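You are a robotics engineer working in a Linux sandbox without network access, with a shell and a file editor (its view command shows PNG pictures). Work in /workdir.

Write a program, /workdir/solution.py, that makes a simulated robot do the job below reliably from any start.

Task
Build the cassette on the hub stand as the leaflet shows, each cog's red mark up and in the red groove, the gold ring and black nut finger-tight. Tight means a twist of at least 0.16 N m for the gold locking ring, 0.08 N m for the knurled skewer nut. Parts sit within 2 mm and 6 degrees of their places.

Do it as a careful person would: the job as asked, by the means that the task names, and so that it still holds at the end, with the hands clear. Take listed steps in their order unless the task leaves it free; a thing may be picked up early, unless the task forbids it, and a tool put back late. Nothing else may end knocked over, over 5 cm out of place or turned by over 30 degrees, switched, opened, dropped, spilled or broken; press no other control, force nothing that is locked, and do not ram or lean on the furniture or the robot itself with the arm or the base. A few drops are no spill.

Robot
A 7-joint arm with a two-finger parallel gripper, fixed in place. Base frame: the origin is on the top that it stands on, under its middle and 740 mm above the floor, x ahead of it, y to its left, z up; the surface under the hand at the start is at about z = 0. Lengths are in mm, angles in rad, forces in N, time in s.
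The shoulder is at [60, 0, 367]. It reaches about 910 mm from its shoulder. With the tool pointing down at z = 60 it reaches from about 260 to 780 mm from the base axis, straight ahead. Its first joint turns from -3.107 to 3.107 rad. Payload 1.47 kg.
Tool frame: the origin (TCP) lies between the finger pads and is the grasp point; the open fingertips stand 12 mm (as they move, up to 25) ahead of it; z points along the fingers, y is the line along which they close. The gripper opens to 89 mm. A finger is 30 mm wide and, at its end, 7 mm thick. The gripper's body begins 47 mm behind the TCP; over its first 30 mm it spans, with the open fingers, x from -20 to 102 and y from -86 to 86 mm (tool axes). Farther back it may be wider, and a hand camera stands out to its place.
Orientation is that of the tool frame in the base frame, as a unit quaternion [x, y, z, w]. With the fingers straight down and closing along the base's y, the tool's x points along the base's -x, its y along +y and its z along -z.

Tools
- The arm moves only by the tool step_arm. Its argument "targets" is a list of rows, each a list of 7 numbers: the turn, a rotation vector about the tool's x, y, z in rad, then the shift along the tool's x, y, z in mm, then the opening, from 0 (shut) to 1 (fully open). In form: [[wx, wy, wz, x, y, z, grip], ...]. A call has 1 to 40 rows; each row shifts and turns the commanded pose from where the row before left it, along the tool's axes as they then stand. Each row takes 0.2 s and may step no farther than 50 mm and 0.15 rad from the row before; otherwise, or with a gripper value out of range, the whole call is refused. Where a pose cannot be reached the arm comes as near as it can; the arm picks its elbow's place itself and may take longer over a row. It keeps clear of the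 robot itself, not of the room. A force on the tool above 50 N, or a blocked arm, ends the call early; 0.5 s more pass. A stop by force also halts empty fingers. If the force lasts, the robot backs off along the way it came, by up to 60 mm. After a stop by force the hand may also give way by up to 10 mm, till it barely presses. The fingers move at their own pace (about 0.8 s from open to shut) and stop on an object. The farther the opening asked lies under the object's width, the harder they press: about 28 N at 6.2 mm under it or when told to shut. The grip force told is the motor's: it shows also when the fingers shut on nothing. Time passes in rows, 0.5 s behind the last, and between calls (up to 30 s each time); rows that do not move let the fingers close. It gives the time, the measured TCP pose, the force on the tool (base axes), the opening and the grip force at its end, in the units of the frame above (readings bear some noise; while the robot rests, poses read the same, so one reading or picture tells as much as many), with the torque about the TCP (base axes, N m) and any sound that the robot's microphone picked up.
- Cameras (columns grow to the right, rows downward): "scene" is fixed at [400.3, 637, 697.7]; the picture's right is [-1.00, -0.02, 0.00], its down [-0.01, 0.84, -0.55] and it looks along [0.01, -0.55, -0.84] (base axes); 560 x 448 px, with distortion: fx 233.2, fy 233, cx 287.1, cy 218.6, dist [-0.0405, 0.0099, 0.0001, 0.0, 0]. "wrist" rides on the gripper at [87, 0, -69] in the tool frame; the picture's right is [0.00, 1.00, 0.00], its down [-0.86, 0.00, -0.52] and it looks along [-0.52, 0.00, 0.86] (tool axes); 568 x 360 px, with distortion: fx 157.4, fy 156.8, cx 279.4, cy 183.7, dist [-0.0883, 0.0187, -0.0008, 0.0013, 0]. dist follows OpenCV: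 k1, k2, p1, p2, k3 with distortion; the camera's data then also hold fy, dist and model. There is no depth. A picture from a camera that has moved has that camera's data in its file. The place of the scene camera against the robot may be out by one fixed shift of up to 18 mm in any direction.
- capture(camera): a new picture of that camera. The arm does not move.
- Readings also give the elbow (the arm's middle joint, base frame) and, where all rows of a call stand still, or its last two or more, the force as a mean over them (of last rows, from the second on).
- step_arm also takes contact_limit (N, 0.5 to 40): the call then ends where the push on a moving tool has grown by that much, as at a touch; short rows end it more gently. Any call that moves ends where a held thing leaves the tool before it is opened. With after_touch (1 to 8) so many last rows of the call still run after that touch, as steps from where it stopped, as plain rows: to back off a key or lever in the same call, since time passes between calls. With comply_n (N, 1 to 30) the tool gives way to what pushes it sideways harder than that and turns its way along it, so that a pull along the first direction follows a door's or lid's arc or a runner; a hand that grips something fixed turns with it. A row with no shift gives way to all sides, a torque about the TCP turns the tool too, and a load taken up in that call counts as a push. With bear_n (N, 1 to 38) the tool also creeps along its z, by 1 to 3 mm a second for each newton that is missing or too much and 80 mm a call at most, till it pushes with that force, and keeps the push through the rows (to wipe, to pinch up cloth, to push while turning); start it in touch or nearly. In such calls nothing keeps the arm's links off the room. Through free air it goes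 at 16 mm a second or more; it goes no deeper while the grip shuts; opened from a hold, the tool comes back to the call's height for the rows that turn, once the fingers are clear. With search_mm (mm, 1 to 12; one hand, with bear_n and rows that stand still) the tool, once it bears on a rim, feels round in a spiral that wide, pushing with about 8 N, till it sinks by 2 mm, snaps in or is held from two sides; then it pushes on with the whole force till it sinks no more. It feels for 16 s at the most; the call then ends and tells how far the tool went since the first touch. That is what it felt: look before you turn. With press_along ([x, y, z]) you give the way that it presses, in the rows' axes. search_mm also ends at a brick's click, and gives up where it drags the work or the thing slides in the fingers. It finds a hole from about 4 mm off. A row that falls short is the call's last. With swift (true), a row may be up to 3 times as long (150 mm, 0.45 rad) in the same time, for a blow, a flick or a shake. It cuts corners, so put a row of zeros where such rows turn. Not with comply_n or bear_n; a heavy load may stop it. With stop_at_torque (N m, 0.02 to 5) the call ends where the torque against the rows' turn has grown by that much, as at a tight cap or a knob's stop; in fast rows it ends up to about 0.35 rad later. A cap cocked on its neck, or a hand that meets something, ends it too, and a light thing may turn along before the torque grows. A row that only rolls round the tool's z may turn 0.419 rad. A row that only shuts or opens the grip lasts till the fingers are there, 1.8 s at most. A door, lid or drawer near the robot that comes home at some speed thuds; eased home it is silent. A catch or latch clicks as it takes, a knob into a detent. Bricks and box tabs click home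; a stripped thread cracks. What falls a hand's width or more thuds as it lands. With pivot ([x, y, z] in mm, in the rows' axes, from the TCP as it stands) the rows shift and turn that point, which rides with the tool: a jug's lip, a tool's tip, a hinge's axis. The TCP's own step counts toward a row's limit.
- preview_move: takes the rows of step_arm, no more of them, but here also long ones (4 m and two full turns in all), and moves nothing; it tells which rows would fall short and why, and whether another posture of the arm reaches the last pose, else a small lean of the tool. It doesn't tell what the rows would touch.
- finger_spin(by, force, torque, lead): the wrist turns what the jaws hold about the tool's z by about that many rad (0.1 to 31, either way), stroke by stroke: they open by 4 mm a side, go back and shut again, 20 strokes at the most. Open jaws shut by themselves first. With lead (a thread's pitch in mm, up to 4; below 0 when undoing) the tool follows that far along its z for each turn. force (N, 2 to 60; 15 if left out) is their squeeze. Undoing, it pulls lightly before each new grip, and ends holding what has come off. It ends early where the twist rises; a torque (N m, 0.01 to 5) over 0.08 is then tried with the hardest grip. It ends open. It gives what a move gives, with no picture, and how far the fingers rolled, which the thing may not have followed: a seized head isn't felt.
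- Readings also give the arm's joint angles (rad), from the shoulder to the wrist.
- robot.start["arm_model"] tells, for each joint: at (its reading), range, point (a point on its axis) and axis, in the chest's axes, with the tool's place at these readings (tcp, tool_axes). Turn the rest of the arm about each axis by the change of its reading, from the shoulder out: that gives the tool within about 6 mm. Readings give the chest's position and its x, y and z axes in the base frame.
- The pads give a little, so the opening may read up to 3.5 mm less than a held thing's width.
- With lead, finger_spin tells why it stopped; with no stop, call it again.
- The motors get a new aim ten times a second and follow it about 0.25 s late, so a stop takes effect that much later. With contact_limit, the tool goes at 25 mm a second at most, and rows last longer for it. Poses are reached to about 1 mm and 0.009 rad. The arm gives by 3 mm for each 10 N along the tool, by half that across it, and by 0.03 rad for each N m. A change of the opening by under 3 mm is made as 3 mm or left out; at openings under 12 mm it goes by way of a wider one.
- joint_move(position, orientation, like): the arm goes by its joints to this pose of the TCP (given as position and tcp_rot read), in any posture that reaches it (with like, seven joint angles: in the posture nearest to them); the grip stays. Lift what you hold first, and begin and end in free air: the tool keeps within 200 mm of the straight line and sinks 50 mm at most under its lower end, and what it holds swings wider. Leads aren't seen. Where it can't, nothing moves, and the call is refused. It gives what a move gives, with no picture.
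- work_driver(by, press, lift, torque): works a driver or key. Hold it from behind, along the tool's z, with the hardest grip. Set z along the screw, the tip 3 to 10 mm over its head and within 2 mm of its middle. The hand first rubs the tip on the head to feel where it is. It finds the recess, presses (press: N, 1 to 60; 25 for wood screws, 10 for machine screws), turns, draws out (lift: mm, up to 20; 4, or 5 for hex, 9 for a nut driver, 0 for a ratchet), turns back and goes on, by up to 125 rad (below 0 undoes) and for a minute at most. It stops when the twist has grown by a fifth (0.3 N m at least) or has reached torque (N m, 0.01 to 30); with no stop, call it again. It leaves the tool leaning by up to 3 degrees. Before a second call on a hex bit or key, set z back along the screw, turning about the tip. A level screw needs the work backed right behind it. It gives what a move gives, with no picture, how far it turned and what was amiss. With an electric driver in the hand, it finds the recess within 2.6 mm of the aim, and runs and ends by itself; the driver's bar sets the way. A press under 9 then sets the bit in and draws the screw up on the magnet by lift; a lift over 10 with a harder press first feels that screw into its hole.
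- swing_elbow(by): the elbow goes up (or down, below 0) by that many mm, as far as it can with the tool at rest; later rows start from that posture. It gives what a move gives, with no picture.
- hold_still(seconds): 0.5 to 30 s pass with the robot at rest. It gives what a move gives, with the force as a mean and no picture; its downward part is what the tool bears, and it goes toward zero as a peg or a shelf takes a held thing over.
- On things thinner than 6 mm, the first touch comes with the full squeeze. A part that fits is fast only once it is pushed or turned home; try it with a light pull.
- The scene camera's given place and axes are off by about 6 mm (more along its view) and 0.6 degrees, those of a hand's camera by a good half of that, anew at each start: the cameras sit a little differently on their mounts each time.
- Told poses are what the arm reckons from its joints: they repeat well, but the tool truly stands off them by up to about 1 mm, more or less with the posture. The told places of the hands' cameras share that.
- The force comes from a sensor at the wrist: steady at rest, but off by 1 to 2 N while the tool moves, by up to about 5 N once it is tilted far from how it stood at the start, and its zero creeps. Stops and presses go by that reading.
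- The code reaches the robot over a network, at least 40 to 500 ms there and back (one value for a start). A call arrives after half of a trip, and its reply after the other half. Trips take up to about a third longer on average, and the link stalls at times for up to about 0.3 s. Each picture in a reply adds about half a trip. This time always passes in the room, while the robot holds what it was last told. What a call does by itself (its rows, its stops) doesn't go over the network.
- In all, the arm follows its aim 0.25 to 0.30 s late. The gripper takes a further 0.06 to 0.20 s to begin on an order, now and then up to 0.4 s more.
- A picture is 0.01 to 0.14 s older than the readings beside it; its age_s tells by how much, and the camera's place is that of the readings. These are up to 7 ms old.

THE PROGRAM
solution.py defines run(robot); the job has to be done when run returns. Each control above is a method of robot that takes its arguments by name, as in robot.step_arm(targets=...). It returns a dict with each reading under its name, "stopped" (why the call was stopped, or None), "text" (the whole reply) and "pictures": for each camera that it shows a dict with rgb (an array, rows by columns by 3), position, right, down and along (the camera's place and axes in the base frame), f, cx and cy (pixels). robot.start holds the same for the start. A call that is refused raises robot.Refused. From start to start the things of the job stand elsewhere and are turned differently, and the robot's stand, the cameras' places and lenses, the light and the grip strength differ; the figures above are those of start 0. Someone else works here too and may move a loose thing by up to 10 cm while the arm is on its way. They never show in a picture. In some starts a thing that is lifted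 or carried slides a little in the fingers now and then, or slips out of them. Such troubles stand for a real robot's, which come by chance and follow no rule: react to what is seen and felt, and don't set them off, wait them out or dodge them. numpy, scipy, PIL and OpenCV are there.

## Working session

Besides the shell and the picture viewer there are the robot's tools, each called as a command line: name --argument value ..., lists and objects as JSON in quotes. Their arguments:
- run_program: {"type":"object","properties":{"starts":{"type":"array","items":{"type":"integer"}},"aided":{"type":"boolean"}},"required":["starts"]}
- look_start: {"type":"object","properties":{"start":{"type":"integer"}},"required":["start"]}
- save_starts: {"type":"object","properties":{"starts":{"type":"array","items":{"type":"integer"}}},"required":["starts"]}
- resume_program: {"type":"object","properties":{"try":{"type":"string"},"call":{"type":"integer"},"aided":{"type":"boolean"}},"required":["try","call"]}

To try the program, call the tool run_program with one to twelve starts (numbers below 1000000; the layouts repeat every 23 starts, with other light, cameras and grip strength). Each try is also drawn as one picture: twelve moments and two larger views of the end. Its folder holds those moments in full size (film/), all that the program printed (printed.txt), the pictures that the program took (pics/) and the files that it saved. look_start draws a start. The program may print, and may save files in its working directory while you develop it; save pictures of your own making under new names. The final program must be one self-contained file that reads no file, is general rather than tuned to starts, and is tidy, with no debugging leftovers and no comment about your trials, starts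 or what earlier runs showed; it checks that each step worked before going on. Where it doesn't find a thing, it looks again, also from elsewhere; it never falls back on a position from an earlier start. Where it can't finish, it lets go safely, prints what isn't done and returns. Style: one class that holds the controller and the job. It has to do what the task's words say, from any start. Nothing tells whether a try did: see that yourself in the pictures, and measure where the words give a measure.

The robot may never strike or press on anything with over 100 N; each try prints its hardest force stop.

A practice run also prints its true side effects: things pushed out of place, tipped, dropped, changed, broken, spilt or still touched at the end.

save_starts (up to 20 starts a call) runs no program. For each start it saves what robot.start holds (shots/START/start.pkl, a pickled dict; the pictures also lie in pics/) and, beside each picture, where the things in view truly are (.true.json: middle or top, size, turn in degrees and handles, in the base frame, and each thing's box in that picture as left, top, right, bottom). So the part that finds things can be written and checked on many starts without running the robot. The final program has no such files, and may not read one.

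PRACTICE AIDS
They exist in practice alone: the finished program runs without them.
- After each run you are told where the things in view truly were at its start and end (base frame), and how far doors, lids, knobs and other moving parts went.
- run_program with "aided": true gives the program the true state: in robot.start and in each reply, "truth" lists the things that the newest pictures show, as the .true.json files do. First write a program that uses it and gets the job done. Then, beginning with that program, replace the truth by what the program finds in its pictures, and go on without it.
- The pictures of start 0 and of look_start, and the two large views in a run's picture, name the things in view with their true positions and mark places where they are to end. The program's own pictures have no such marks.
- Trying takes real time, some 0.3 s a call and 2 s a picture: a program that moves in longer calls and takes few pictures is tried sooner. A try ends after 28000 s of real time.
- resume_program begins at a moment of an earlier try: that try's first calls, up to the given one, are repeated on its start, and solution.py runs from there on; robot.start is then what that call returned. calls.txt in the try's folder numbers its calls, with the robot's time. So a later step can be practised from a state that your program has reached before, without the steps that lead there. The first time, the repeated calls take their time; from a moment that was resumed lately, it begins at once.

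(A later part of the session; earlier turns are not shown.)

run_program --starts '[1,5,2,7,4,3,31,33]' --aided true

```text
start 1: the program ran to its end; ended at 108 s after 80 calls; force stops 0; side effects: cog spacer is still touched; picture: runs/021_start1/film.png
truly, at the start (base frame, mm): cog spacer middle [314.0, -224.0, 24.0], turned -1.0 degrees; thirty two tooth cog middle [759.0, 18.0, 78.0], turned 179.0 degrees; cog spacer middle [392.0, -226.0, 24.0], turned -1.0 degrees; twenty eight tooth cog middle [349.0, 27.0, 70.0], turned 179.0 degrees; cog spacer middle [470.0, -228.0, 24.0], turned -1.0 degrees; twenty four tooth cog middle [758.0, -29.0, 62.0], turned 179.0 degrees; cog spacer middle [548.0, -230.0, 24.0], turned -1.0 degrees; twenty one tooth cog middle [348.0, -20.0, 56.0], turned 179.0 degrees; cog spacer middle [626.0, -231.0, 24.0], turned -1.0 degrees; eighteen tooth cog middle [347.0, -67.0, 50.0], turned 179.0 degrees; cog spacer middle [704.0, -233.0, 24.0], turned -1.0 degrees; sixteen tooth cog middle [757.0, -76.0, 46.0], turned 179.0 degrees; cog spacer middle [782.0, -235.0, 24.0], turned -1.0 degrees; fourteen tooth cog middle [750.0, -154.0, 21.0], turned -26.0 degrees; twelve tooth cog middle [350.0, -145.0, 22.0], turned 39.0 degrees; gold locking ring middle [455.0, -157.0, 25.0], turned -1.0 degrees
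truly, at the end (base frame, mm): cog spacer middle [314.0, -224.0, 24.0], turned -1.0 degrees; thirty two tooth cog middle [759.0, 17.0, 78.0], turned 179.0 degrees; cog spacer middle [392.0, -226.0, 24.0], turned -1.0 degrees; twenty eight tooth cog middle [349.0, 27.0, 70.0], turned 179.0 degrees; cog spacer middle [470.0, -228.0, 24.0], turned -1.0 degrees; twenty four tooth cog middle [758.0, -30.0, 62.0], turned 179.0 degrees; cog spacer middle [552.0, -37.0, 177.0], turned -2.0 degrees; twenty one tooth cog middle [348.0, -20.0, 56.0], turned 179.0 degrees; cog spacer middle [626.0, -231.0, 24.0], turned -1.0 degrees; eighteen tooth cog middle [347.0, -67.0, 50.0], turned 179.0 degrees; cog spacer middle [704.0, -233.0, 24.0], turned -1.0 degrees; sixteen tooth cog middle [757.0, -77.0, 46.0], turned 179.0 degrees; cog spacer middle [782.0, -235.0, 24.0], turned -1.0 degrees; fourteen tooth cog middle [750.0, -154.0, 21.0], turned -26.0 degrees; twelve tooth cog middle [350.0, -145.0, 22.0], turned 39.0 degrees; gold locking ring middle [455.0, -158.0, 25.0], turned -1.0 degrees

start 5: the program ran to its end; ended at 102 s after 66 calls; force stops 0; side effects: cog spacer is still touched; picture: runs/021_start5/film.png
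truly, at the start (base frame, mm): cog spacer middle [291.0, -200.0, 24.0], turned 4.0 degrees; thirty two tooth cog middle [712.0, 81.0, 78.0], turned -176.0 degrees; cog spacer middle [369.0, -194.0, 24.0], turned 4.0 degrees; twenty eight tooth cog middle [303.0, 53.0, 70.0], turned -176.0 degrees; cog spacer middle [446.0, -189.0, 24.0], turned 4.0 degrees; twenty four tooth cog middle [715.0, 35.0, 62.0], turned -176.0 degrees; cog spacer middle [524.0, -184.0, 24.0], turned 4.0 degrees; twenty one tooth cog middle [306.0, 6.0, 56.0], turned -176.0 degrees; cog spacer middle [602.0, -178.0, 24.0], turned 4.0 degrees; eighteen tooth cog middle [309.0, -40.0, 50.0], turned -176.0 degrees; cog spacer middle [680.0, -173.0, 24.0], turned 4.0 degrees; sixteen tooth cog middle [718.0, -12.0, 46.0], turned -176.0 degrees; cog spacer middle [758.0, -168.0, 24.0], turned 4.0 degrees; fourteen tooth cog middle [718.0, -90.0, 21.0], turned -21.0 degrees; twelve tooth cog middle [319.0, -118.0, 22.0], turned 44.0 degrees; gold locking ring middle [425.0, -120.0, 25.0], turned 4.0 degrees
truly, at the end (base frame, mm): cog spacer middle [291.0, -200.0, 24.0], turned 4.0 degrees; thirty two tooth cog middle [711.0, 81.0, 78.0], turned -176.0 degrees; cog spacer middle [369.0, -194.0, 24.0], turned 4.0 degrees; twenty eight tooth cog middle [302.0, 53.0, 70.0], turned -176.0 degrees; cog spacer middle [446.0, -189.0, 24.0], turned 4.0 degrees; twenty four tooth cog middle [715.0, 35.0, 62.0], turned -176.0 degrees; cog spacer middle [514.0, 8.0, 161.0], turned 4.0 degrees; twenty one tooth cog middle [306.0, 6.0, 56.0], turned -176.0 degrees; cog spacer middle [602.0, -178.0, 24.0], turned 4.0 degrees; eighteen tooth cog middle [309.0, -40.0, 50.0], turned -176.0 degrees;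 cog spacer middle [680.0, -173.0, 24.0], turned 4.0 degrees; sixteen tooth cog middle [718.0, -12.0, 46.0], turned -176.0 degrees; cog spacer middle [758.0, -168.0, 24.0], turned 4.0 degrees; fourteen tooth cog middle [718.0, -90.0, 21.0], turned -21.0 degrees; twelve tooth cog middle [319.0, -118.0, 22.0], turned 44.0 degrees; gold locking ring middle [425.0, -120.0, 25.0], turned 4.0 degrees

start 2: the program crashed; ended at 27 s after 18 calls; force stops 0; side effects: cog is still touched; picture: runs/021_start2/film.png
truly, at the start (base frame, mm): cog spacer middle [296.0, -106.0, 24.0], turned -4.0 degrees; thirty two tooth cog middle [752.0, 115.0, 78.0], turned 176.0 degrees; cog spacer middle [374.0, -111.0, 24.0], turned -4.0 degrees; twenty eight tooth cog middle [343.0, 144.0, 70.0], turned 176.0 degrees; cog spacer middle [452.0, -116.0, 24.0], turned -4.0 degrees; twenty four tooth cog middle [748.0, 68.0, 62.0], turned 176.0 degrees; cog spacer middle [529.0, -122.0, 24.0], turned -4.0 degrees; twenty one tooth cog middle [339.0, 97.0, 56.0], turned 176.0 degrees; cog spacer middle [607.0, -127.0, 24.0], turned -4.0 degrees; eighteen tooth cog middle [336.0, 50.0, 50.0], turned 176.0 degrees; cog spacer middle [685.0, -133.0, 24.0], turned -4.0 degrees; sixteen tooth cog middle [745.0, 21.0, 46.0], turned 176.0 degrees; cog spacer middle [763.0, -138.0, 24.0], turned -4.0 degrees; fourteen tooth cog middle [735.0, -56.0, 21.0], turned -29.0 degrees; twelve tooth cog middle [336.0, -28.0, 22.0], turned 36.0 degrees; gold locking ring middle [440.0, -45.0, 25.0], turned -4.0 degrees
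truly, at the end (base frame, mm): cog spacer middle [296.0, -106.0, 24.0], turned -4.0 degrees; thirty two tooth cog middle [752.0, 115.0, 78.0], turned 176.0 degrees; cog spacer middle [374.0, -111.0, 24.0], turned -4.0 degrees; twenty eight tooth cog middle [343.0, 144.0, 70.0], turned 176.0 degrees; cog spacer middle [452.0, -116.0, 24.0], turned -4.0 degrees; twenty four tooth cog middle [724.0, 46.0, 198.0], turned 152.0 degrees; cog spacer middle [529.0, -122.0, 24.0], turned -4.0 degrees; twenty one tooth cog middle [339.0, 97.0, 56.0], turned 176.0 degrees; cog spacer middle [607.0, -127.0, 24.0], turned -4.0 degrees; eighteen tooth cog middle [336.0, 50.0, 50.0], turned 176.0 degrees; cog spacer middle [685.0, -133.0, 24.0], turned -4.0 degrees; sixteen tooth cog middle [745.0, 21.0, 46.0], turned 176.0 degrees; cog spacer middle [763.0, -138.0, 24.0], turned -4.0 degrees; fourteen tooth cog middle [735.0, -56.0, 21.0], turned -29.0 degrees; twelve tooth cog middle [336.0, -28.0, 22.0], turned 36.0 degrees; gold locking ring middle [440.0, -45.0, 25.0], turned -4.0 degrees
Traceback (most recent call last):
  File "solution.py", line 253, in run
    for n in (24,21): s.cog(n,125)
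                      ~~~~~^^^^^^^
  File "solution.py", line 200, in cog
    s.show(' over',s.off); print(s.q); s.jump(*s.hand(0,0,215)); print(s.q)
                                       ~~~~~~^^^^^^^^^^^^^^^^^^
  File "solution.py", line 141, in jump
    s.take(s.robot.joint_move(position=(s.c+s.B@p).tolist(),orientation=Rot.from_matrix(s.B@R).as_quat().tolist(),like=q.tolist())); s.aim=(p,R)
           ~~~~~~~~~~~~~~~~~~^^^^^^^^^^^^^^^^^^^^^^^^^^^^^^^^^^^^^^^^^^^^^^^^^^^^^^^^^^^^^^^^^^^^^^^^^^^^^^^^^^^^^^^^^^^^^^^^^^^^^
Refused: it found no way there; nothing moved

start 7: the program crashed; ended at 70 s after 34 calls; force stops 0; side effects: cog is still touched; picture: runs/021_start7/film.png
truly, at the start (base frame, mm): cog spacer middle [334.0, 140.0, 24.0], turned 50.0 degrees; thirty two tooth cog middle [426.0, 637.0, 78.0], turned -130.0 degrees; cog spacer middle [385.0, 199.0, 24.0], turned 50.0 degrees; twenty eight tooth cog middle [161.0, 324.0, 70.0], turned -130.0 degrees; cog spacer middle [435.0, 259.0, 24.0], turned 50.0 degrees; twenty four tooth cog middle [461.0, 607.0, 62.0], turned -130.0 degrees; cog spacer middle [485.0, 318.0, 24.0], turned 50.0 degrees; twenty one tooth cog middle [197.0, 294.0, 56.0], turned -130.0 degrees; cog spacer middle [536.0, 378.0, 24.0], turned 50.0 degrees; eighteen tooth cog middle [232.0, 264.0, 50.0], turned -130.0 degrees; cog spacer middle [586.0, 437.0, 24.0], turned 50.0 degrees; sixteen tooth cog middle [497.0, 577.0, 46.0], turned -130.0 degrees; cog spacer middle [636.0, 497.0, 24.0], turned 50.0 degrees; fourteen tooth cog middle [553.0, 523.0, 21.0], turned 25.0 degrees; twelve tooth cog middle [295.0, 217.0, 22.0], turned 90.0 degrees; gold locking ring middle [371.0, 291.0, 25.0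], turned 50.0 degrees
truly, at the end (base frame, mm): cog spacer middle [334.0, 140.0, 24.0], turned 50.0 degrees; thirty two tooth cog middle [426.0, 637.0, 78.0], turned -130.0 degrees; cog spacer middle [385.0, 199.0, 24.0], turned 50.0 degrees; twenty eight tooth cog middle [161.0, 324.0, 70.0], turned -130.0 degrees; cog spacer middle [435.0, 259.0, 24.0], turned 50.0 degrees; twenty four tooth cog middle [461.0, 607.0, 62.0], turned -130.0 degrees; cog spacer middle [485.0, 318.0, 24.0], turned 50.0 degrees; twenty one tooth cog middle [197.0, 294.0, 56.0], turned -130.0 degrees; cog spacer middle [536.0, 378.0, 24.0], turned 50.0 degrees; eighteen tooth cog middle [339.0, 442.0, 127.0], turned 50.0 degrees; cog spacer middle [586.0, 437.0, 24.0], turned 50.0 degrees; sixteen tooth cog middle [493.0, 564.0, 200.0], turned -143.0 degrees; cog spacer middle [636.0, 497.0, 24.0], turned 50.0 degrees; fourteen tooth cog middle [553.0, 523.0, 21.0], turned 25.0 degrees; twelve tooth cog middle [295.0, 217.0, 22.0], turned 90.0 degrees; gold locking ring middle [371.0, 291.0, 25.0], turned 50.0 degrees
Traceback (most recent call last):
  File "solution.py", line 255, in run
    for n in (18,16): s.cog(n,125)
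                      ~~~~~^^^^^^^
  File "solution.py", line 200, in cog
    s.show(' over',s.off); print(s.q); s.jump(*s.hand(0,0,215)); print(s.q)
                                       ~~~~~~^^^^^^^^^^^^^^^^^^
  File "solution.py", line 141, in jump
    s.take(s.robot.joint_move(position=(s.c+s.B@p).tolist(),orientation=Rot.from_matrix(s.B@R).as_quat().tolist(),like=q.tolist())); s.aim=(p,R)
           ~~~~~~~~~~~~~~~~~~^^^^^^^^^^^^^^^^^^^^^^^^^^^^^^^^^^^^^^^^^^^^^^^^^^^^^^^^^^^^^^^^^^^^^^^^^^^^^^^^^^^^^^^^^^^^^^^^^^^^^
Refused: it found no way there; nothing moved

start 4: the program crashed; ended at 30 s after 18 calls; force stops 0; side effects: cog is still touched; picture: runs/021_start4/film.png
truly, at the start (base frame, mm): cog spacer middle [266.0, 85.0, 24.0], turned 2.0 degrees; thirty two tooth cog middle [698.0, 349.0, 78.0], turned -178.0 degrees; cog spacer middle [344.0, 87.0, 24.0], turned 2.0 degrees; twenty eight tooth cog middle [289.0, 338.0, 70.0], turned -178.0 degrees; cog spacer middle [422.0, 89.0, 24.0], turned 2.0 degrees; twenty four tooth cog middle [700.0, 302.0, 62.0], turned -178.0 degrees; cog spacer middle [500.0, 91.0, 24.0], turned 2.0 degrees; twenty one tooth cog middle [290.0, 291.0, 56.0], turned -178.0 degrees; cog spacer middle [578.0, 94.0, 24.0], turned 2.0 degrees; eighteen tooth cog middle [291.0, 244.0, 50.0], turned -178.0 degrees; cog spacer middle [656.0, 96.0, 24.0], turned 2.0 degrees; sixteen tooth cog middle [701.0, 255.0, 46.0], turned -178.0 degrees; cog spacer middle [734.0, 98.0, 24.0], turned 2.0 degrees; fourteen tooth cog middle [698.0, 177.0, 21.0], turned -23.0 degrees; twelve tooth cog middle [298.0, 166.0, 22.0], turned 42.0 degrees; gold locking ring middle [403.0, 159.0, 25.0], turned 2.0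 degrees
truly, at the end (base frame, mm): cog spacer middle [266.0, 85.0, 24.0], turned 2.0 degrees; thirty two tooth cog middle [686.0, 324.0, 199.0], turned 168.0 degrees; cog spacer middle [344.0, 87.0, 24.0], turned 2.0 degrees; twenty eight tooth cog middle [289.0, 338.0, 70.0], turned -178.0 degrees; cog spacer middle [422.0, 89.0, 24.0], turned 2.0 degrees; twenty four tooth cog middle [700.0, 302.0, 62.0], turned -178.0 degrees; cog spacer middle [500.0, 91.0, 24.0], turned 2.0 degrees; twenty one tooth cog middle [290.0, 291.0, 56.0], turned -178.0 degrees; cog spacer middle [578.0, 94.0, 24.0], turned 2.0 degrees; eighteen tooth cog middle [291.0, 244.0, 50.0], turned -178.0 degrees; cog spacer middle [656.0, 96.0, 24.0], turned 2.0 degrees; sixteen tooth cog middle [701.0, 255.0, 46.0], turned -178.0 degrees; cog spacer middle [734.0, 98.0, 24.0], turned 2.0 degrees; fourteen tooth cog middle [698.0, 177.0, 21.0], turned -23.0 degrees; twelve tooth cog middle [298.0, 166.0, 22.0], turned 42.0 degrees; gold locking ring middle [403.0, 159.0, 25.0], turned 2.0 degrees
Traceback (most recent call last):
  File "solution.py", line 257, in run
    for n in (32,28): s.cog(n,125)
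                      ~~~~~^^^^^^^
  File "solution.py", line 200, in cog
    s.show(' over',s.off); print(s.q); s.jump(*s.hand(0,0,215)); print(s.q)
                                       ~~~~~~^^^^^^^^^^^^^^^^^^
  File "solution.py", line 141, in jump
    s.take(s.robot.joint_move(position=(s.c+s.B@p).tolist(),orientation=Rot.from_matrix(s.B@R).as_quat().tolist(),like=q.tolist())); s.aim=(p,R)
           ~~~~~~~~~~~~~~~~~~^^^^^^^^^^^^^^^^^^^^^^^^^^^^^^^^^^^^^^^^^^^^^^^^^^^^^^^^^^^^^^^^^^^^^^^^^^^^^^^^^^^^^^^^^^^^^^^^^^^^^
Refused: it found no way there; nothing moved

start 3: the program ran to its end; ended at 29 s after 23 calls; force stops 0; side effects: none; picture: runs/021_start3/film.png
truly, at the start (base frame, mm): cog spacer middle [341.0, -125.0, 24.0], turned 3.0 degrees; thirty two tooth cog middle [767.0, 150.0, 78.0], turned -177.0 degrees; cog spacer middle [419.0, -121.0, 24.0], turned 3.0 degrees; twenty eight tooth cog middle [357.0, 128.0, 70.0], turned -177.0 degrees; cog spacer middle [497.0, -117.0, 24.0], turned 3.0 degrees; twenty four tooth cog middle [769.0, 103.0, 62.0], turned -177.0 degrees; cog spacer middle [575.0, -113.0, 24.0], turned 3.0 degrees; twenty one tooth cog middle [360.0, 81.0, 56.0], turned -177.0 degrees; cog spacer middle [653.0, -108.0, 24.0], turned 3.0 degrees; eighteen tooth cog middle [362.0, 34.0, 50.0], turned -177.0 degrees; cog spacer middle [731.0, -104.0, 24.0], turned 3.0 degrees; sixteen tooth cog middle [772.0, 56.0, 46.0], turned -177.0 degrees; cog spacer middle [809.0, -100.0, 24.0], turned 3.0 degrees; fourteen tooth cog middle [771.0, -22.0, 21.0], turned -22.0 degrees; twelve tooth cog middle [371.0, -43.0, 22.0], turned 43.0 degrees; gold locking ring middle [476.0, -47.0, 25.0], turned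 3.0 degrees
truly, at the end (base frame, mm): cog spacer middle [341.0, -125.0, 24.0], turned 3.0 degrees; thirty two tooth cog middle [767.0, 150.0, 78.0], turned -177.0 degrees; cog spacer middle [419.0, -121.0, 24.0], turned 3.0 degrees; twenty eight tooth cog middle [357.0, 128.0, 70.0], turned -177.0 degrees; cog spacer middle [497.0, -117.0, 24.0], turned 3.0 degrees; twenty four tooth cog middle [769.0, 103.0, 62.0], turned -177.0 degrees; cog spacer middle [575.0, -113.0, 24.0], turned 3.0 degrees; twenty one tooth cog middle [360.0, 81.0, 56.0], turned -177.0 degrees; cog spacer middle [653.0, -108.0, 24.0], turned 3.0 degrees; eighteen tooth cog middle [362.0, 34.0, 50.0], turned -177.0 degrees; cog spacer middle [731.0, -104.0, 24.0], turned 3.0 degrees; sixteen tooth cog middle [772.0, 56.0, 46.0], turned -177.0 degrees; cog spacer middle [809.0, -100.0, 24.0], turned 3.0 degrees; fourteen tooth cog middle [771.0, -22.0, 21.0], turned -22.0 degrees; twelve tooth cog middle [565.0, 79.0, 128.0], turned 3.0 degrees; gold locking ring middle [476.0, -47.0, 25.0], turned 3.0 degrees

start 31: the program ran to its end; ended at 150 s after 29 calls; force stops 0; side effects: none; picture: runs/021_start31/film.png
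truly, at the start (base frame, mm): cog spacer middle [324.0, -241.0, 24.0], turned -4.0 degrees; thirty two tooth cog middle [779.0, -20.0, 78.0], turned 176.0 degrees; cog spacer middle [402.0, -247.0, 24.0], turned -4.0 degrees; twenty eight tooth cog middle [370.0, 8.0, 70.0], turned 176.0 degrees; cog spacer middle [479.0, -252.0, 24.0], turned -4.0 degrees; twenty four tooth cog middle [776.0, -67.0, 62.0], turned 176.0 degrees; cog spacer middle [557.0, -257.0, 24.0], turned -4.0 degrees; twenty one tooth cog middle [367.0, -39.0, 56.0], turned 176.0 degrees; cog spacer middle [635.0, -263.0, 24.0], turned -4.0 degrees; eighteen tooth cog middle [364.0, -86.0, 50.0], turned 176.0 degrees; cog spacer middle [713.0, -268.0, 24.0], turned -4.0 degrees; sixteen tooth cog middle [773.0, -114.0, 46.0], turned 176.0 degrees; cog spacer middle [791.0, -273.0, 24.0], turned -4.0 degrees; fourteen tooth cog middle [762.0, -191.0, 21.0], turned -29.0 degrees; twelve tooth cog middle [363.0, -164.0, 22.0], turned 36.0 degrees; gold locking ring middle [467.0, -181.0, 25.0], turned -4.0 degrees
truly, at the end (base frame, mm): cog spacer middle [324.0, -241.0, 24.0], turned -4.0 degrees; thirty two tooth cog middle [779.0, -20.0, 78.0], turned 176.0 degrees; cog spacer middle [402.0, -247.0, 24.0], turned -4.0 degrees; twenty eight tooth cog middle [370.0, 8.0, 70.0], turned 176.0 degrees; cog spacer middle [479.0, -252.0, 24.0], turned -4.0 degrees; twenty four tooth cog middle [776.0, -67.0, 62.0], turned 176.0 degrees; cog spacer middle [557.0, -257.0, 24.0], turned -4.0 degrees; twenty one tooth cog middle [367.0, -39.0, 56.0], turned 176.0 degrees; cog spacer middle [635.0, -263.0, 24.0], turned -4.0 degrees; eighteen tooth cog middle [364.0, -86.0, 50.0], turned 176.0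 degrees; cog spacer middle [713.0, -268.0, 24.0], turned -4.0 degrees; sixteen tooth cog middle [773.0, -114.0, 46.0], turned 176.0 degrees; cog spacer middle [791.0, -273.0, 24.0], turned -4.0 degrees; fourteen tooth cog middle [762.0, -191.0, 21.0], turned -29.0 degrees; twelve tooth cog middle [363.0, -164.0, 22.0], turned 36.0 degrees; gold locking ring middle [570.0, -66.0, 165.0], turned -25.0 degrees

start 33: the program crashed; ended at 21 s after 12 calls; force stops 0; side effects: none; picture: runs/021_start33/film.png
truly, at the start (base frame, mm): cog spacer middle [328.0, -63.0, 24.0], turned 3.0 degrees; thirty two tooth cog middle [753.0, 213.0, 78.0], turned -177.0 degrees; cog spacer middle [406.0, -58.0, 24.0], turned 3.0 degrees; twenty eight tooth cog middle [343.0, 190.0, 70.0], turned -177.0 degrees; cog spacer middle [484.0, -54.0, 24.0], turned 3.0 degrees; twenty four tooth cog middle [755.0, 166.0, 62.0], turned -177.0 degrees; cog spacer middle [562.0, -50.0, 24.0], turned 3.0 degrees; twenty one tooth cog middle [346.0, 143.0, 56.0], turned -177.0 degrees; cog spacer middle [640.0, -46.0, 24.0], turned 3.0 degrees; eighteen tooth cog middle [348.0, 96.0, 50.0], turned -177.0 degrees; cog spacer middle [717.0, -41.0, 24.0], turned 3.0 degrees; sixteen tooth cog middle [758.0, 119.0, 46.0], turned -177.0 degrees; cog spacer middle [795.0, -37.0, 24.0], turned 3.0 degrees; fourteen tooth cog middle [757.0, 41.0, 21.0], turned -22.0 degrees; twelve tooth cog middle [358.0, 19.0, 22.0], turned 43.0 degrees; gold locking ring middle [463.0, 15.0, 25.0], turned 3.0 degrees
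truly, at the end (base frame, mm): cog spacer middle [328.0, -63.0, 24.0], turned 3.0 degrees; thirty two tooth cog middle [753.0, 213.0, 78.0], turned -177.0 degrees; cog spacer middle [406.0, -58.0, 24.0], turned 3.0 degrees; twenty eight tooth cog middle [343.0, 190.0, 70.0], turned -177.0 degrees; cog spacer middle [484.0, -54.0, 24.0], turned 3.0 degrees; twenty four tooth cog middle [755.0, 166.0, 62.0], turned -177.0 degrees; cog spacer middle [562.0, -50.0, 24.0], turned 3.0 degrees; twenty one tooth cog middle [346.0, 143.0, 56.0], turned -177.0 degrees; cog spacer middle [640.0, -46.0, 24.0], turned 3.0 degrees; eighteen tooth cog middle [348.0, 96.0, 50.0], turned -177.0 degrees; cog spacer middle [717.0, -41.0, 24.0], turned 3.0 degrees; sixteen tooth cog middle [758.0, 119.0, 46.0], turned -177.0 degrees; cog spacer middle [795.0, -37.0, 24.0], turned 3.0 degrees; fourteen tooth cog middle [757.0, 41.0, 21.0], turned -22.0 degrees; twelve tooth cog middle [358.0, 19.0, 22.0], turned 43.0 degrees; gold locking ring middle [463.0, 15.0, 25.0], turned 3.0 degrees
Traceback (most recent call last):
  File "solution.py", line 260, in run
    else: nut()
          ~~~^^
  File "solution.py", line 243, in nut
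    t=s.seen['knurled skewer nut']; s.nut((np.array(t['centre'])-s.c)@s.B)
      ~~~~~~^^^^^^^^^^^^^^^^^^^^^^
KeyError: 'knurled skewer nut'
```

```bash
cd /workdir; cat > tmp/lg.sh <<'E'
#!/bin/bash
sed -e 's/ T \[[^]]*\]//' -e 's/\(e \[[^]]*\]\) \[[^]]*\]/\1/' -e 's/  */ /g' -e 's/the commanded pose is now the measured one//' "$@" | cut -c1-190
E
chmod +x tmp/lg.sh; tmp/lg.sh runs/021_start1/log.txt runs/021_start5/log.txt | sed 's/ g 41.*//'
```

```text
cal [0.5008, 2.8927, -2.7176, -0.0004, 0.0052, 0.0089, 547.8824, -230.2683, -0.0255] 0.11453350130216222
 at t 16.9 P [ 0.03 -0.43 43.1 ] e [ 0. -0.4 0.1] F [-0.1 -0.1 0.3] g 54.0 0.1 
 grip t 18.6 P [-0.09 0.17 43. ] e [-0.1 0.2 0. ] F [-0.2 0.4 0.2]
TRIAL 0 0
 A t 23.4 P [ 2.94 2.47 164.5 ] e [0.7 0.3 2. ] F [-1.2 0.4 4.1]
 B t 25.0 P [ 2.58 -0.43 162.7 ] e [0.4 1.7 0.2] F [-0.4 3.1 1. ]
 C t 26.6 P [ -0.52 0.05 162.9 ] e [1.6 0.4 0.4] F [3.3 1.5 0.4]
 D t 27.8 P [ -0.82 0.15 160.8 ] e [1.3 0.5 1.3] F [2.4 1.8 1.1]
 E t 29.0 P [ -0.7 0.15 155.6 ] e [-0.2 -0. 0.1] F [0.4 0.6 0.2]
 truth cog spacer [ 0.2 0.4 156. ] 0.5 7 [152.0, 160.0]
TRIAL 1 0
 A t 32.8 P [ 3.96 1.79 163. ] e [ 0.7 -0.4 0.5] F [ 0.3 -1.1 2.6]
 B t 34.4 P [ 3.06 0.23 161.8 ] e [-0.1 2.3 0.8] F [-0.5 3.3 2.6]
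 C t 36.0 P [ -0.16 0.42 160.6 ] e [ 1. 0.2 -0.4] F [ 2. -0. 0.2]
 D t 37.2 P [ -0.63 0.65 158.5 ] e [0.5 0.4 0.5] F [2.8 0.6 1.1]
 E t 38.4 P [ -0.61 0.71 157.6 ] e [-0.3 0.1 3.6] F [-3.3 0.2 8.5]
 truth cog spacer [ 0.2 0.4 158. ] 0.5 12 [152.0, 164.0]
TRIAL -1 0
 A t 42.2 P [ 1.67 1.57 162.6 ] e [ 0.4 -0.6 0.1] F [ 0. -0.7 0.9]
 B t 43.8 P [ 1.17 0.14 160.8 ] e [-0. 2.3 0.2] F [-1. 3. 2.4]
 C t 45.4 P [ -0.32 0.36 160.4 ] e [ 2.8 0.2 -0.2] F [ 4.3 1. -0.4]
 D t 46.6 P [ -0.82 0.25 158.9 ] e [2.3 0.1 1.3] F [3. 0.9 0.9]
 E t 48.0 P [ -0.77 0.05 152.5 ] e [-0.2 -0.2 -1.1] F [-1.6 1.8 0.9]
 truth cog spacer [ 0.2 0.4 153. ] 0.5 8 [149.0, 157.0]
TRIAL 0 1
 A t 51.8 P [ 3.38 2.78 163.7 ] e [ 1.1 -0.4 1.2] F [-0.7 -0.9 3.8]
 B t 53.4 P [ 2.06 0.46 161.1 ] e [-0.1 1.6 -0.6] F [-0.8 3. 2.8]
 C t 55.0 P [ -0.62 0.35 160.8 ] e [ 1.5 -0.1 -0.9] F [ 3.1 1.1 -0.9]
 D t 56.2 P [ -0.62 0.35 158.6 ] e [ 1.5 -0.1 -0.1] F [2.9 1.2 1.5]
 E t 57.4 P [ -0.85 0.55 156.9 ] e [-0.5 0.2 2.2] F [-4.6 1.5 7.7]
 truth cog spacer [ 0.2 0.4 157. ] -0.5 10 [152.0, 163.0]
TRIAL 0 -1
 A t 61.2 P [ 2.09 0.58 161.3 ] e [-0.1 -0.6 -1.2] F [ 0. -0.1 0.6]
 B t 63.0 P [ 2.16 0.4 160.3 ] e [-0. 3.5 1. ] F [-2.9 5. 5.1]
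 C t 64.6 P [ -0.13 0.46 158.5 ] e [ 2. 0. -0.8] F [ 3. 1. -0.4]
 D t 65.8 P [ -0.33 0.66 157.5 ] e [1.8 0.2 1.2] F [1.9 0.9 3.1]
 E t 67.2 P [ -0.01 0.67 156.7 ] e [-0. -0. 4.4] F [-4.7 0.7 11.8]
 truth cog spacer [ 0.2 0.4 158. ] -0.5 15 [151.0, 165.0]
TRIAL 1 1
 A t 71.0 P [ 4.08 2.59 162. ] e [ 0.8 -0.6 -0.5] F [ 1.2 -1.5 1.8]
 B t 72.8 P [ 2.81 0.64 159.2 ] e [-0.3 1.8 -0.8] F [-1.5 1.9 2.6]
 C t 74.4 P [ 0.17 0.67 159.2 ] e [ 1.3 -0. -0.8] F [ 3.1 0.8 -0.5]
 D t 75.6 P [ -0.03 0.57 156.9 ] e [ 1.1 -0.1 -0.1] F [2.5 0.9 1.9]
 E t 76.8 P [ -0.01 0.67 156.8 ] e [-0.3 0.1 3.8] F [-4.6 0.9 10.5]
 truth cog spacer [ 0.2 0.4 158. ] -0.5 15 [151.0, 165.0]
TRIAL -1 -1
 A t 80.6 P [ 1.18 1.06 160.8 ] e [-0.1 -0.1 -1.7] F [ 0.1 -0.1 0. ]
 B t 82.4 P [ 1.11 0.07 158.8 ] e [-0.1 3.2 -0. ] F [-0.3 5. 2. ]
 C t 84.1 P [ -0.05 0.43 158.5 ] e [ 3. 0.3 -0.3] F [ 6.4 0.2 -1.6]
 D t 85.2 P [ -0.93 0.5 155.5 ] e [ 2.2 0.4 -0.3] F [3.1 0.6 0.9]
 E t 86.6 P [ -0.91 0.65 149.8 ] e [-0.3 0.1 -2. ] F [ 1.1 0.1 -0.1]
 truth cog spacer [ -0.8 0.4 151. ] -0.5 6 [148.0, 155.0]
TRIAL 1 -1
 A t 90.5 P [ 3.47 1.52 162. ] e [ 0.2 0.3 -0.5] F [ 0.1 -0.3 2.7]
 B t 92.3 P [ 2.83 0.22 159.5 ] e [-0.3 3.3 -0.5] F [-2.3 4.4 3.8]
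 C t 93.9 P [ -0.13 0.63 158.7 ] e [ 1. 0.4 -1.3] F [ 3.4 0.1 -0.8]
 D t 95.1 P [ -0.23 0.56 157.3 ] e [0.9 0.3 0.3] F [3. 0.4 1.6]
 E t 96.3 P [ -0.2 0.32 156.4 ] e [-0.3 -0.2 3.4] F [-4.2 -0. 10.8]
 truth cog spacer [ 0.2 0.4 158. ] -0.5 15 [151.0, 165.0]
TRIAL -1 1
 A t 100.2 P [ 1.8 3.3 163.4] e [0.5 0.2 0.9] F [-1.2 -0.4 5.7]
 B t 101.7 P [ 0.56 0.28 159.2 ] e [-0.6 1.4 -2.2] F [-0.8 2.5 0. ]
 C t 103.3 P [ -0.63 0.51 159.8 ] e [ 2.5 0.2 -1.6] F [ 5.4 -0.1 -2. ]
 D t 104.5 P [ -0.86 0.71 159.1 ] e [2.1 0.4 0.7] F [ 4.8 -0.9 1.3]
 E t 105.9 P [ -1.2 0.4 152.5] e [-0.7 -0.3 -1.9] F [ 0.9 -0.4 0.2]
 truth cog spacer [ -0.8 0.4 154. ] -0.5 6 [150.0, 158.0]
cal [-2.0463, 2.2535, -2.4875, -0.0049, -0.0007, 0.0041, 524.3287, -184.4626, 0.0675] 0.07447669364640319
 at t 20.9 P [ 0.18 0.15 42.5 ] e [ 0.2 0.2 -0.5] F [ 0.4 0.1 -0.1] g 54.0 0.1 
 grip t 22.4 P [ 0.08 0.06 42.7 ] e [ 0.1 0.1 -0.3] F [ 0.3 -0.1 0.1]
TRIAL 0 0
 A t 28.1 P [ 2.9 2.73 164.5 ] e [0.7 0.6 2. ] F [-0.9 -0.1 3.9]
 B t 30.0 P [ 2.03 -0.61 162.4 ] e [-0.1 1.6 -0.1] F [-0.1 3. 2. ]
 C t 31.8 P [ -0.19 -0.19 162.9 ] e [1.9 0.4 0.4] F [ 4.1 1.2 -0.1]
 D t 33.2 P [ -0.18 0.01 161.1 ] e [1.9 0.6 1.6] F [3.6 0.9 1.1]
 E t 34.8 P [ -0.3 -0.13 155.1 ] e [-0.4 -0.1 -0.4] F [ 1.1 -0.2 -0.2]
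 truth cog spacer [ -0.3 1. 155. ] 0.1 5 [152.0, 159.0]
TRIAL 1.3 -1.3
 A t 39.6 P [ 4.02 1.59 163.4 ] e [0.5 0.7 0.9] F [ 0.9 -0.4 2. ]
 B t 41.4 P [ 2.42 -0.2 161.1 ] e [-1. 3.2 -0.3] F [-1.1 5.4 2.3]
 C t 43.2 P [ 0.37 -0.27 161.5 ] e [ 1.2 -0. 0.1] F [ 3.1 0.5 -0.8]
 D t 44.6 P [ 0.1 0.19 158.6 ] e [0.9 0.4 0.2] F [3.2 1. 1.2]
 E t 46.1 P [ 0.12 0.25 157.4 ] e [-0.3 0.1 3. ] F [-2. -0.1 7.5]
 truth cog spacer [ -0.3 1. 158. ] 0.1 11 [152.0, 163.0]
TRIAL -1.3 1.3
 A t 50.8 P [ 1.99 2.95 164.4 ] e [ 1. -0.4 1.9] F [-0.4 -1.2 4.9]
 B t 52.7 P [ 0.78 -0.46 161.9 ] e [-0.1 0.4 -0.5] F [ 0.8 1.3 -0.1]
 C t 54.5 P [ -0.05 -0.1 162.7 ] e [3.3 0.4 0.3] F [ 7.9 2.2 -2.5]
 D t 55.9 P [ -0.22 -0.19 161.5 ] e [3.1 0.3 2.1] F [5.5 2.2 1.4]
 E t 57.6 P [ -0.42 -0.32 154.8 ] e [-0.5 -0.1 -0.6] F [0.7 0.2 0.1]
 truth cog spacer [ -0.4 0. 155. ] 0.1 4 [152.0, 158.0]
prof 3 t 64.1 P [ 0.88 2.83 164.2 ] e [ 0.8 -0.1 1.7] F [-0.8 0. 5. ]
prof 1.5 t 68.7 P [ 0.06 0.85 162.4 ] e [ 0.1 -0.6 -0.1] F [ 0.8 -0.9 0.2]
prof 1 t 73.2 P [ 0.37 0.89 162. ] e [ 0.4 -0. -0.5] F [ 1. -1.2 1. ]
prof 0.6 t 77.7 P [ -0.1 0.46 161.4 ] e [-0.1 -0.1 -1.1] F [ 0.4 0. -0.1]
prof -0.6 t 82.1 P [ 0.05 -0.25 161.1 ] e [ 0.1 0.4 -1.4] F [ 0.1 0.3 -0.2]
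prof -1 t 86.6 P [ -0.06 -0.41 160.7 ] e [-0. 0.6 -1.8] F [0.3 0.9 0.5]
prof -1.5 t 91.2 P [ 0.6 -0.71 162.4 ] e [ 0.6 0.8 -0.1] F [0.9 1.7 1.4]
pivot 165 t 95.7 P [ 3.12 0.14 163.5 ] e [ 0.1 0.2 -1.5] F [ 0. -0.3 -0.3]
pivot 164 t 97.1 P [ 3.32 0.13 163.1 ] e [ 0.3 0.2 -0.9] F [ 0.2 -0.3 1. ]
pivot 163 t 98.5 P [ 3.29 0.13 163. ] e [0.3 0.2 0. ] F [-0. -0.2 2.3]
pivot 162 t 99.9 P [ 3.29 0.23 161.7 ] e [ 0.3 0.3 -0.3] F [-0.3 0. 2.7]
pivot 161 t 101.4 P [ 2.89 0.26 161. ] e [-0.1 0.3 0. ] F [-0.4 0. 3.1]
 truth cog spacer [ 2.7 0.8 161. ] 0.1 14 [155.0, 168.0]
```

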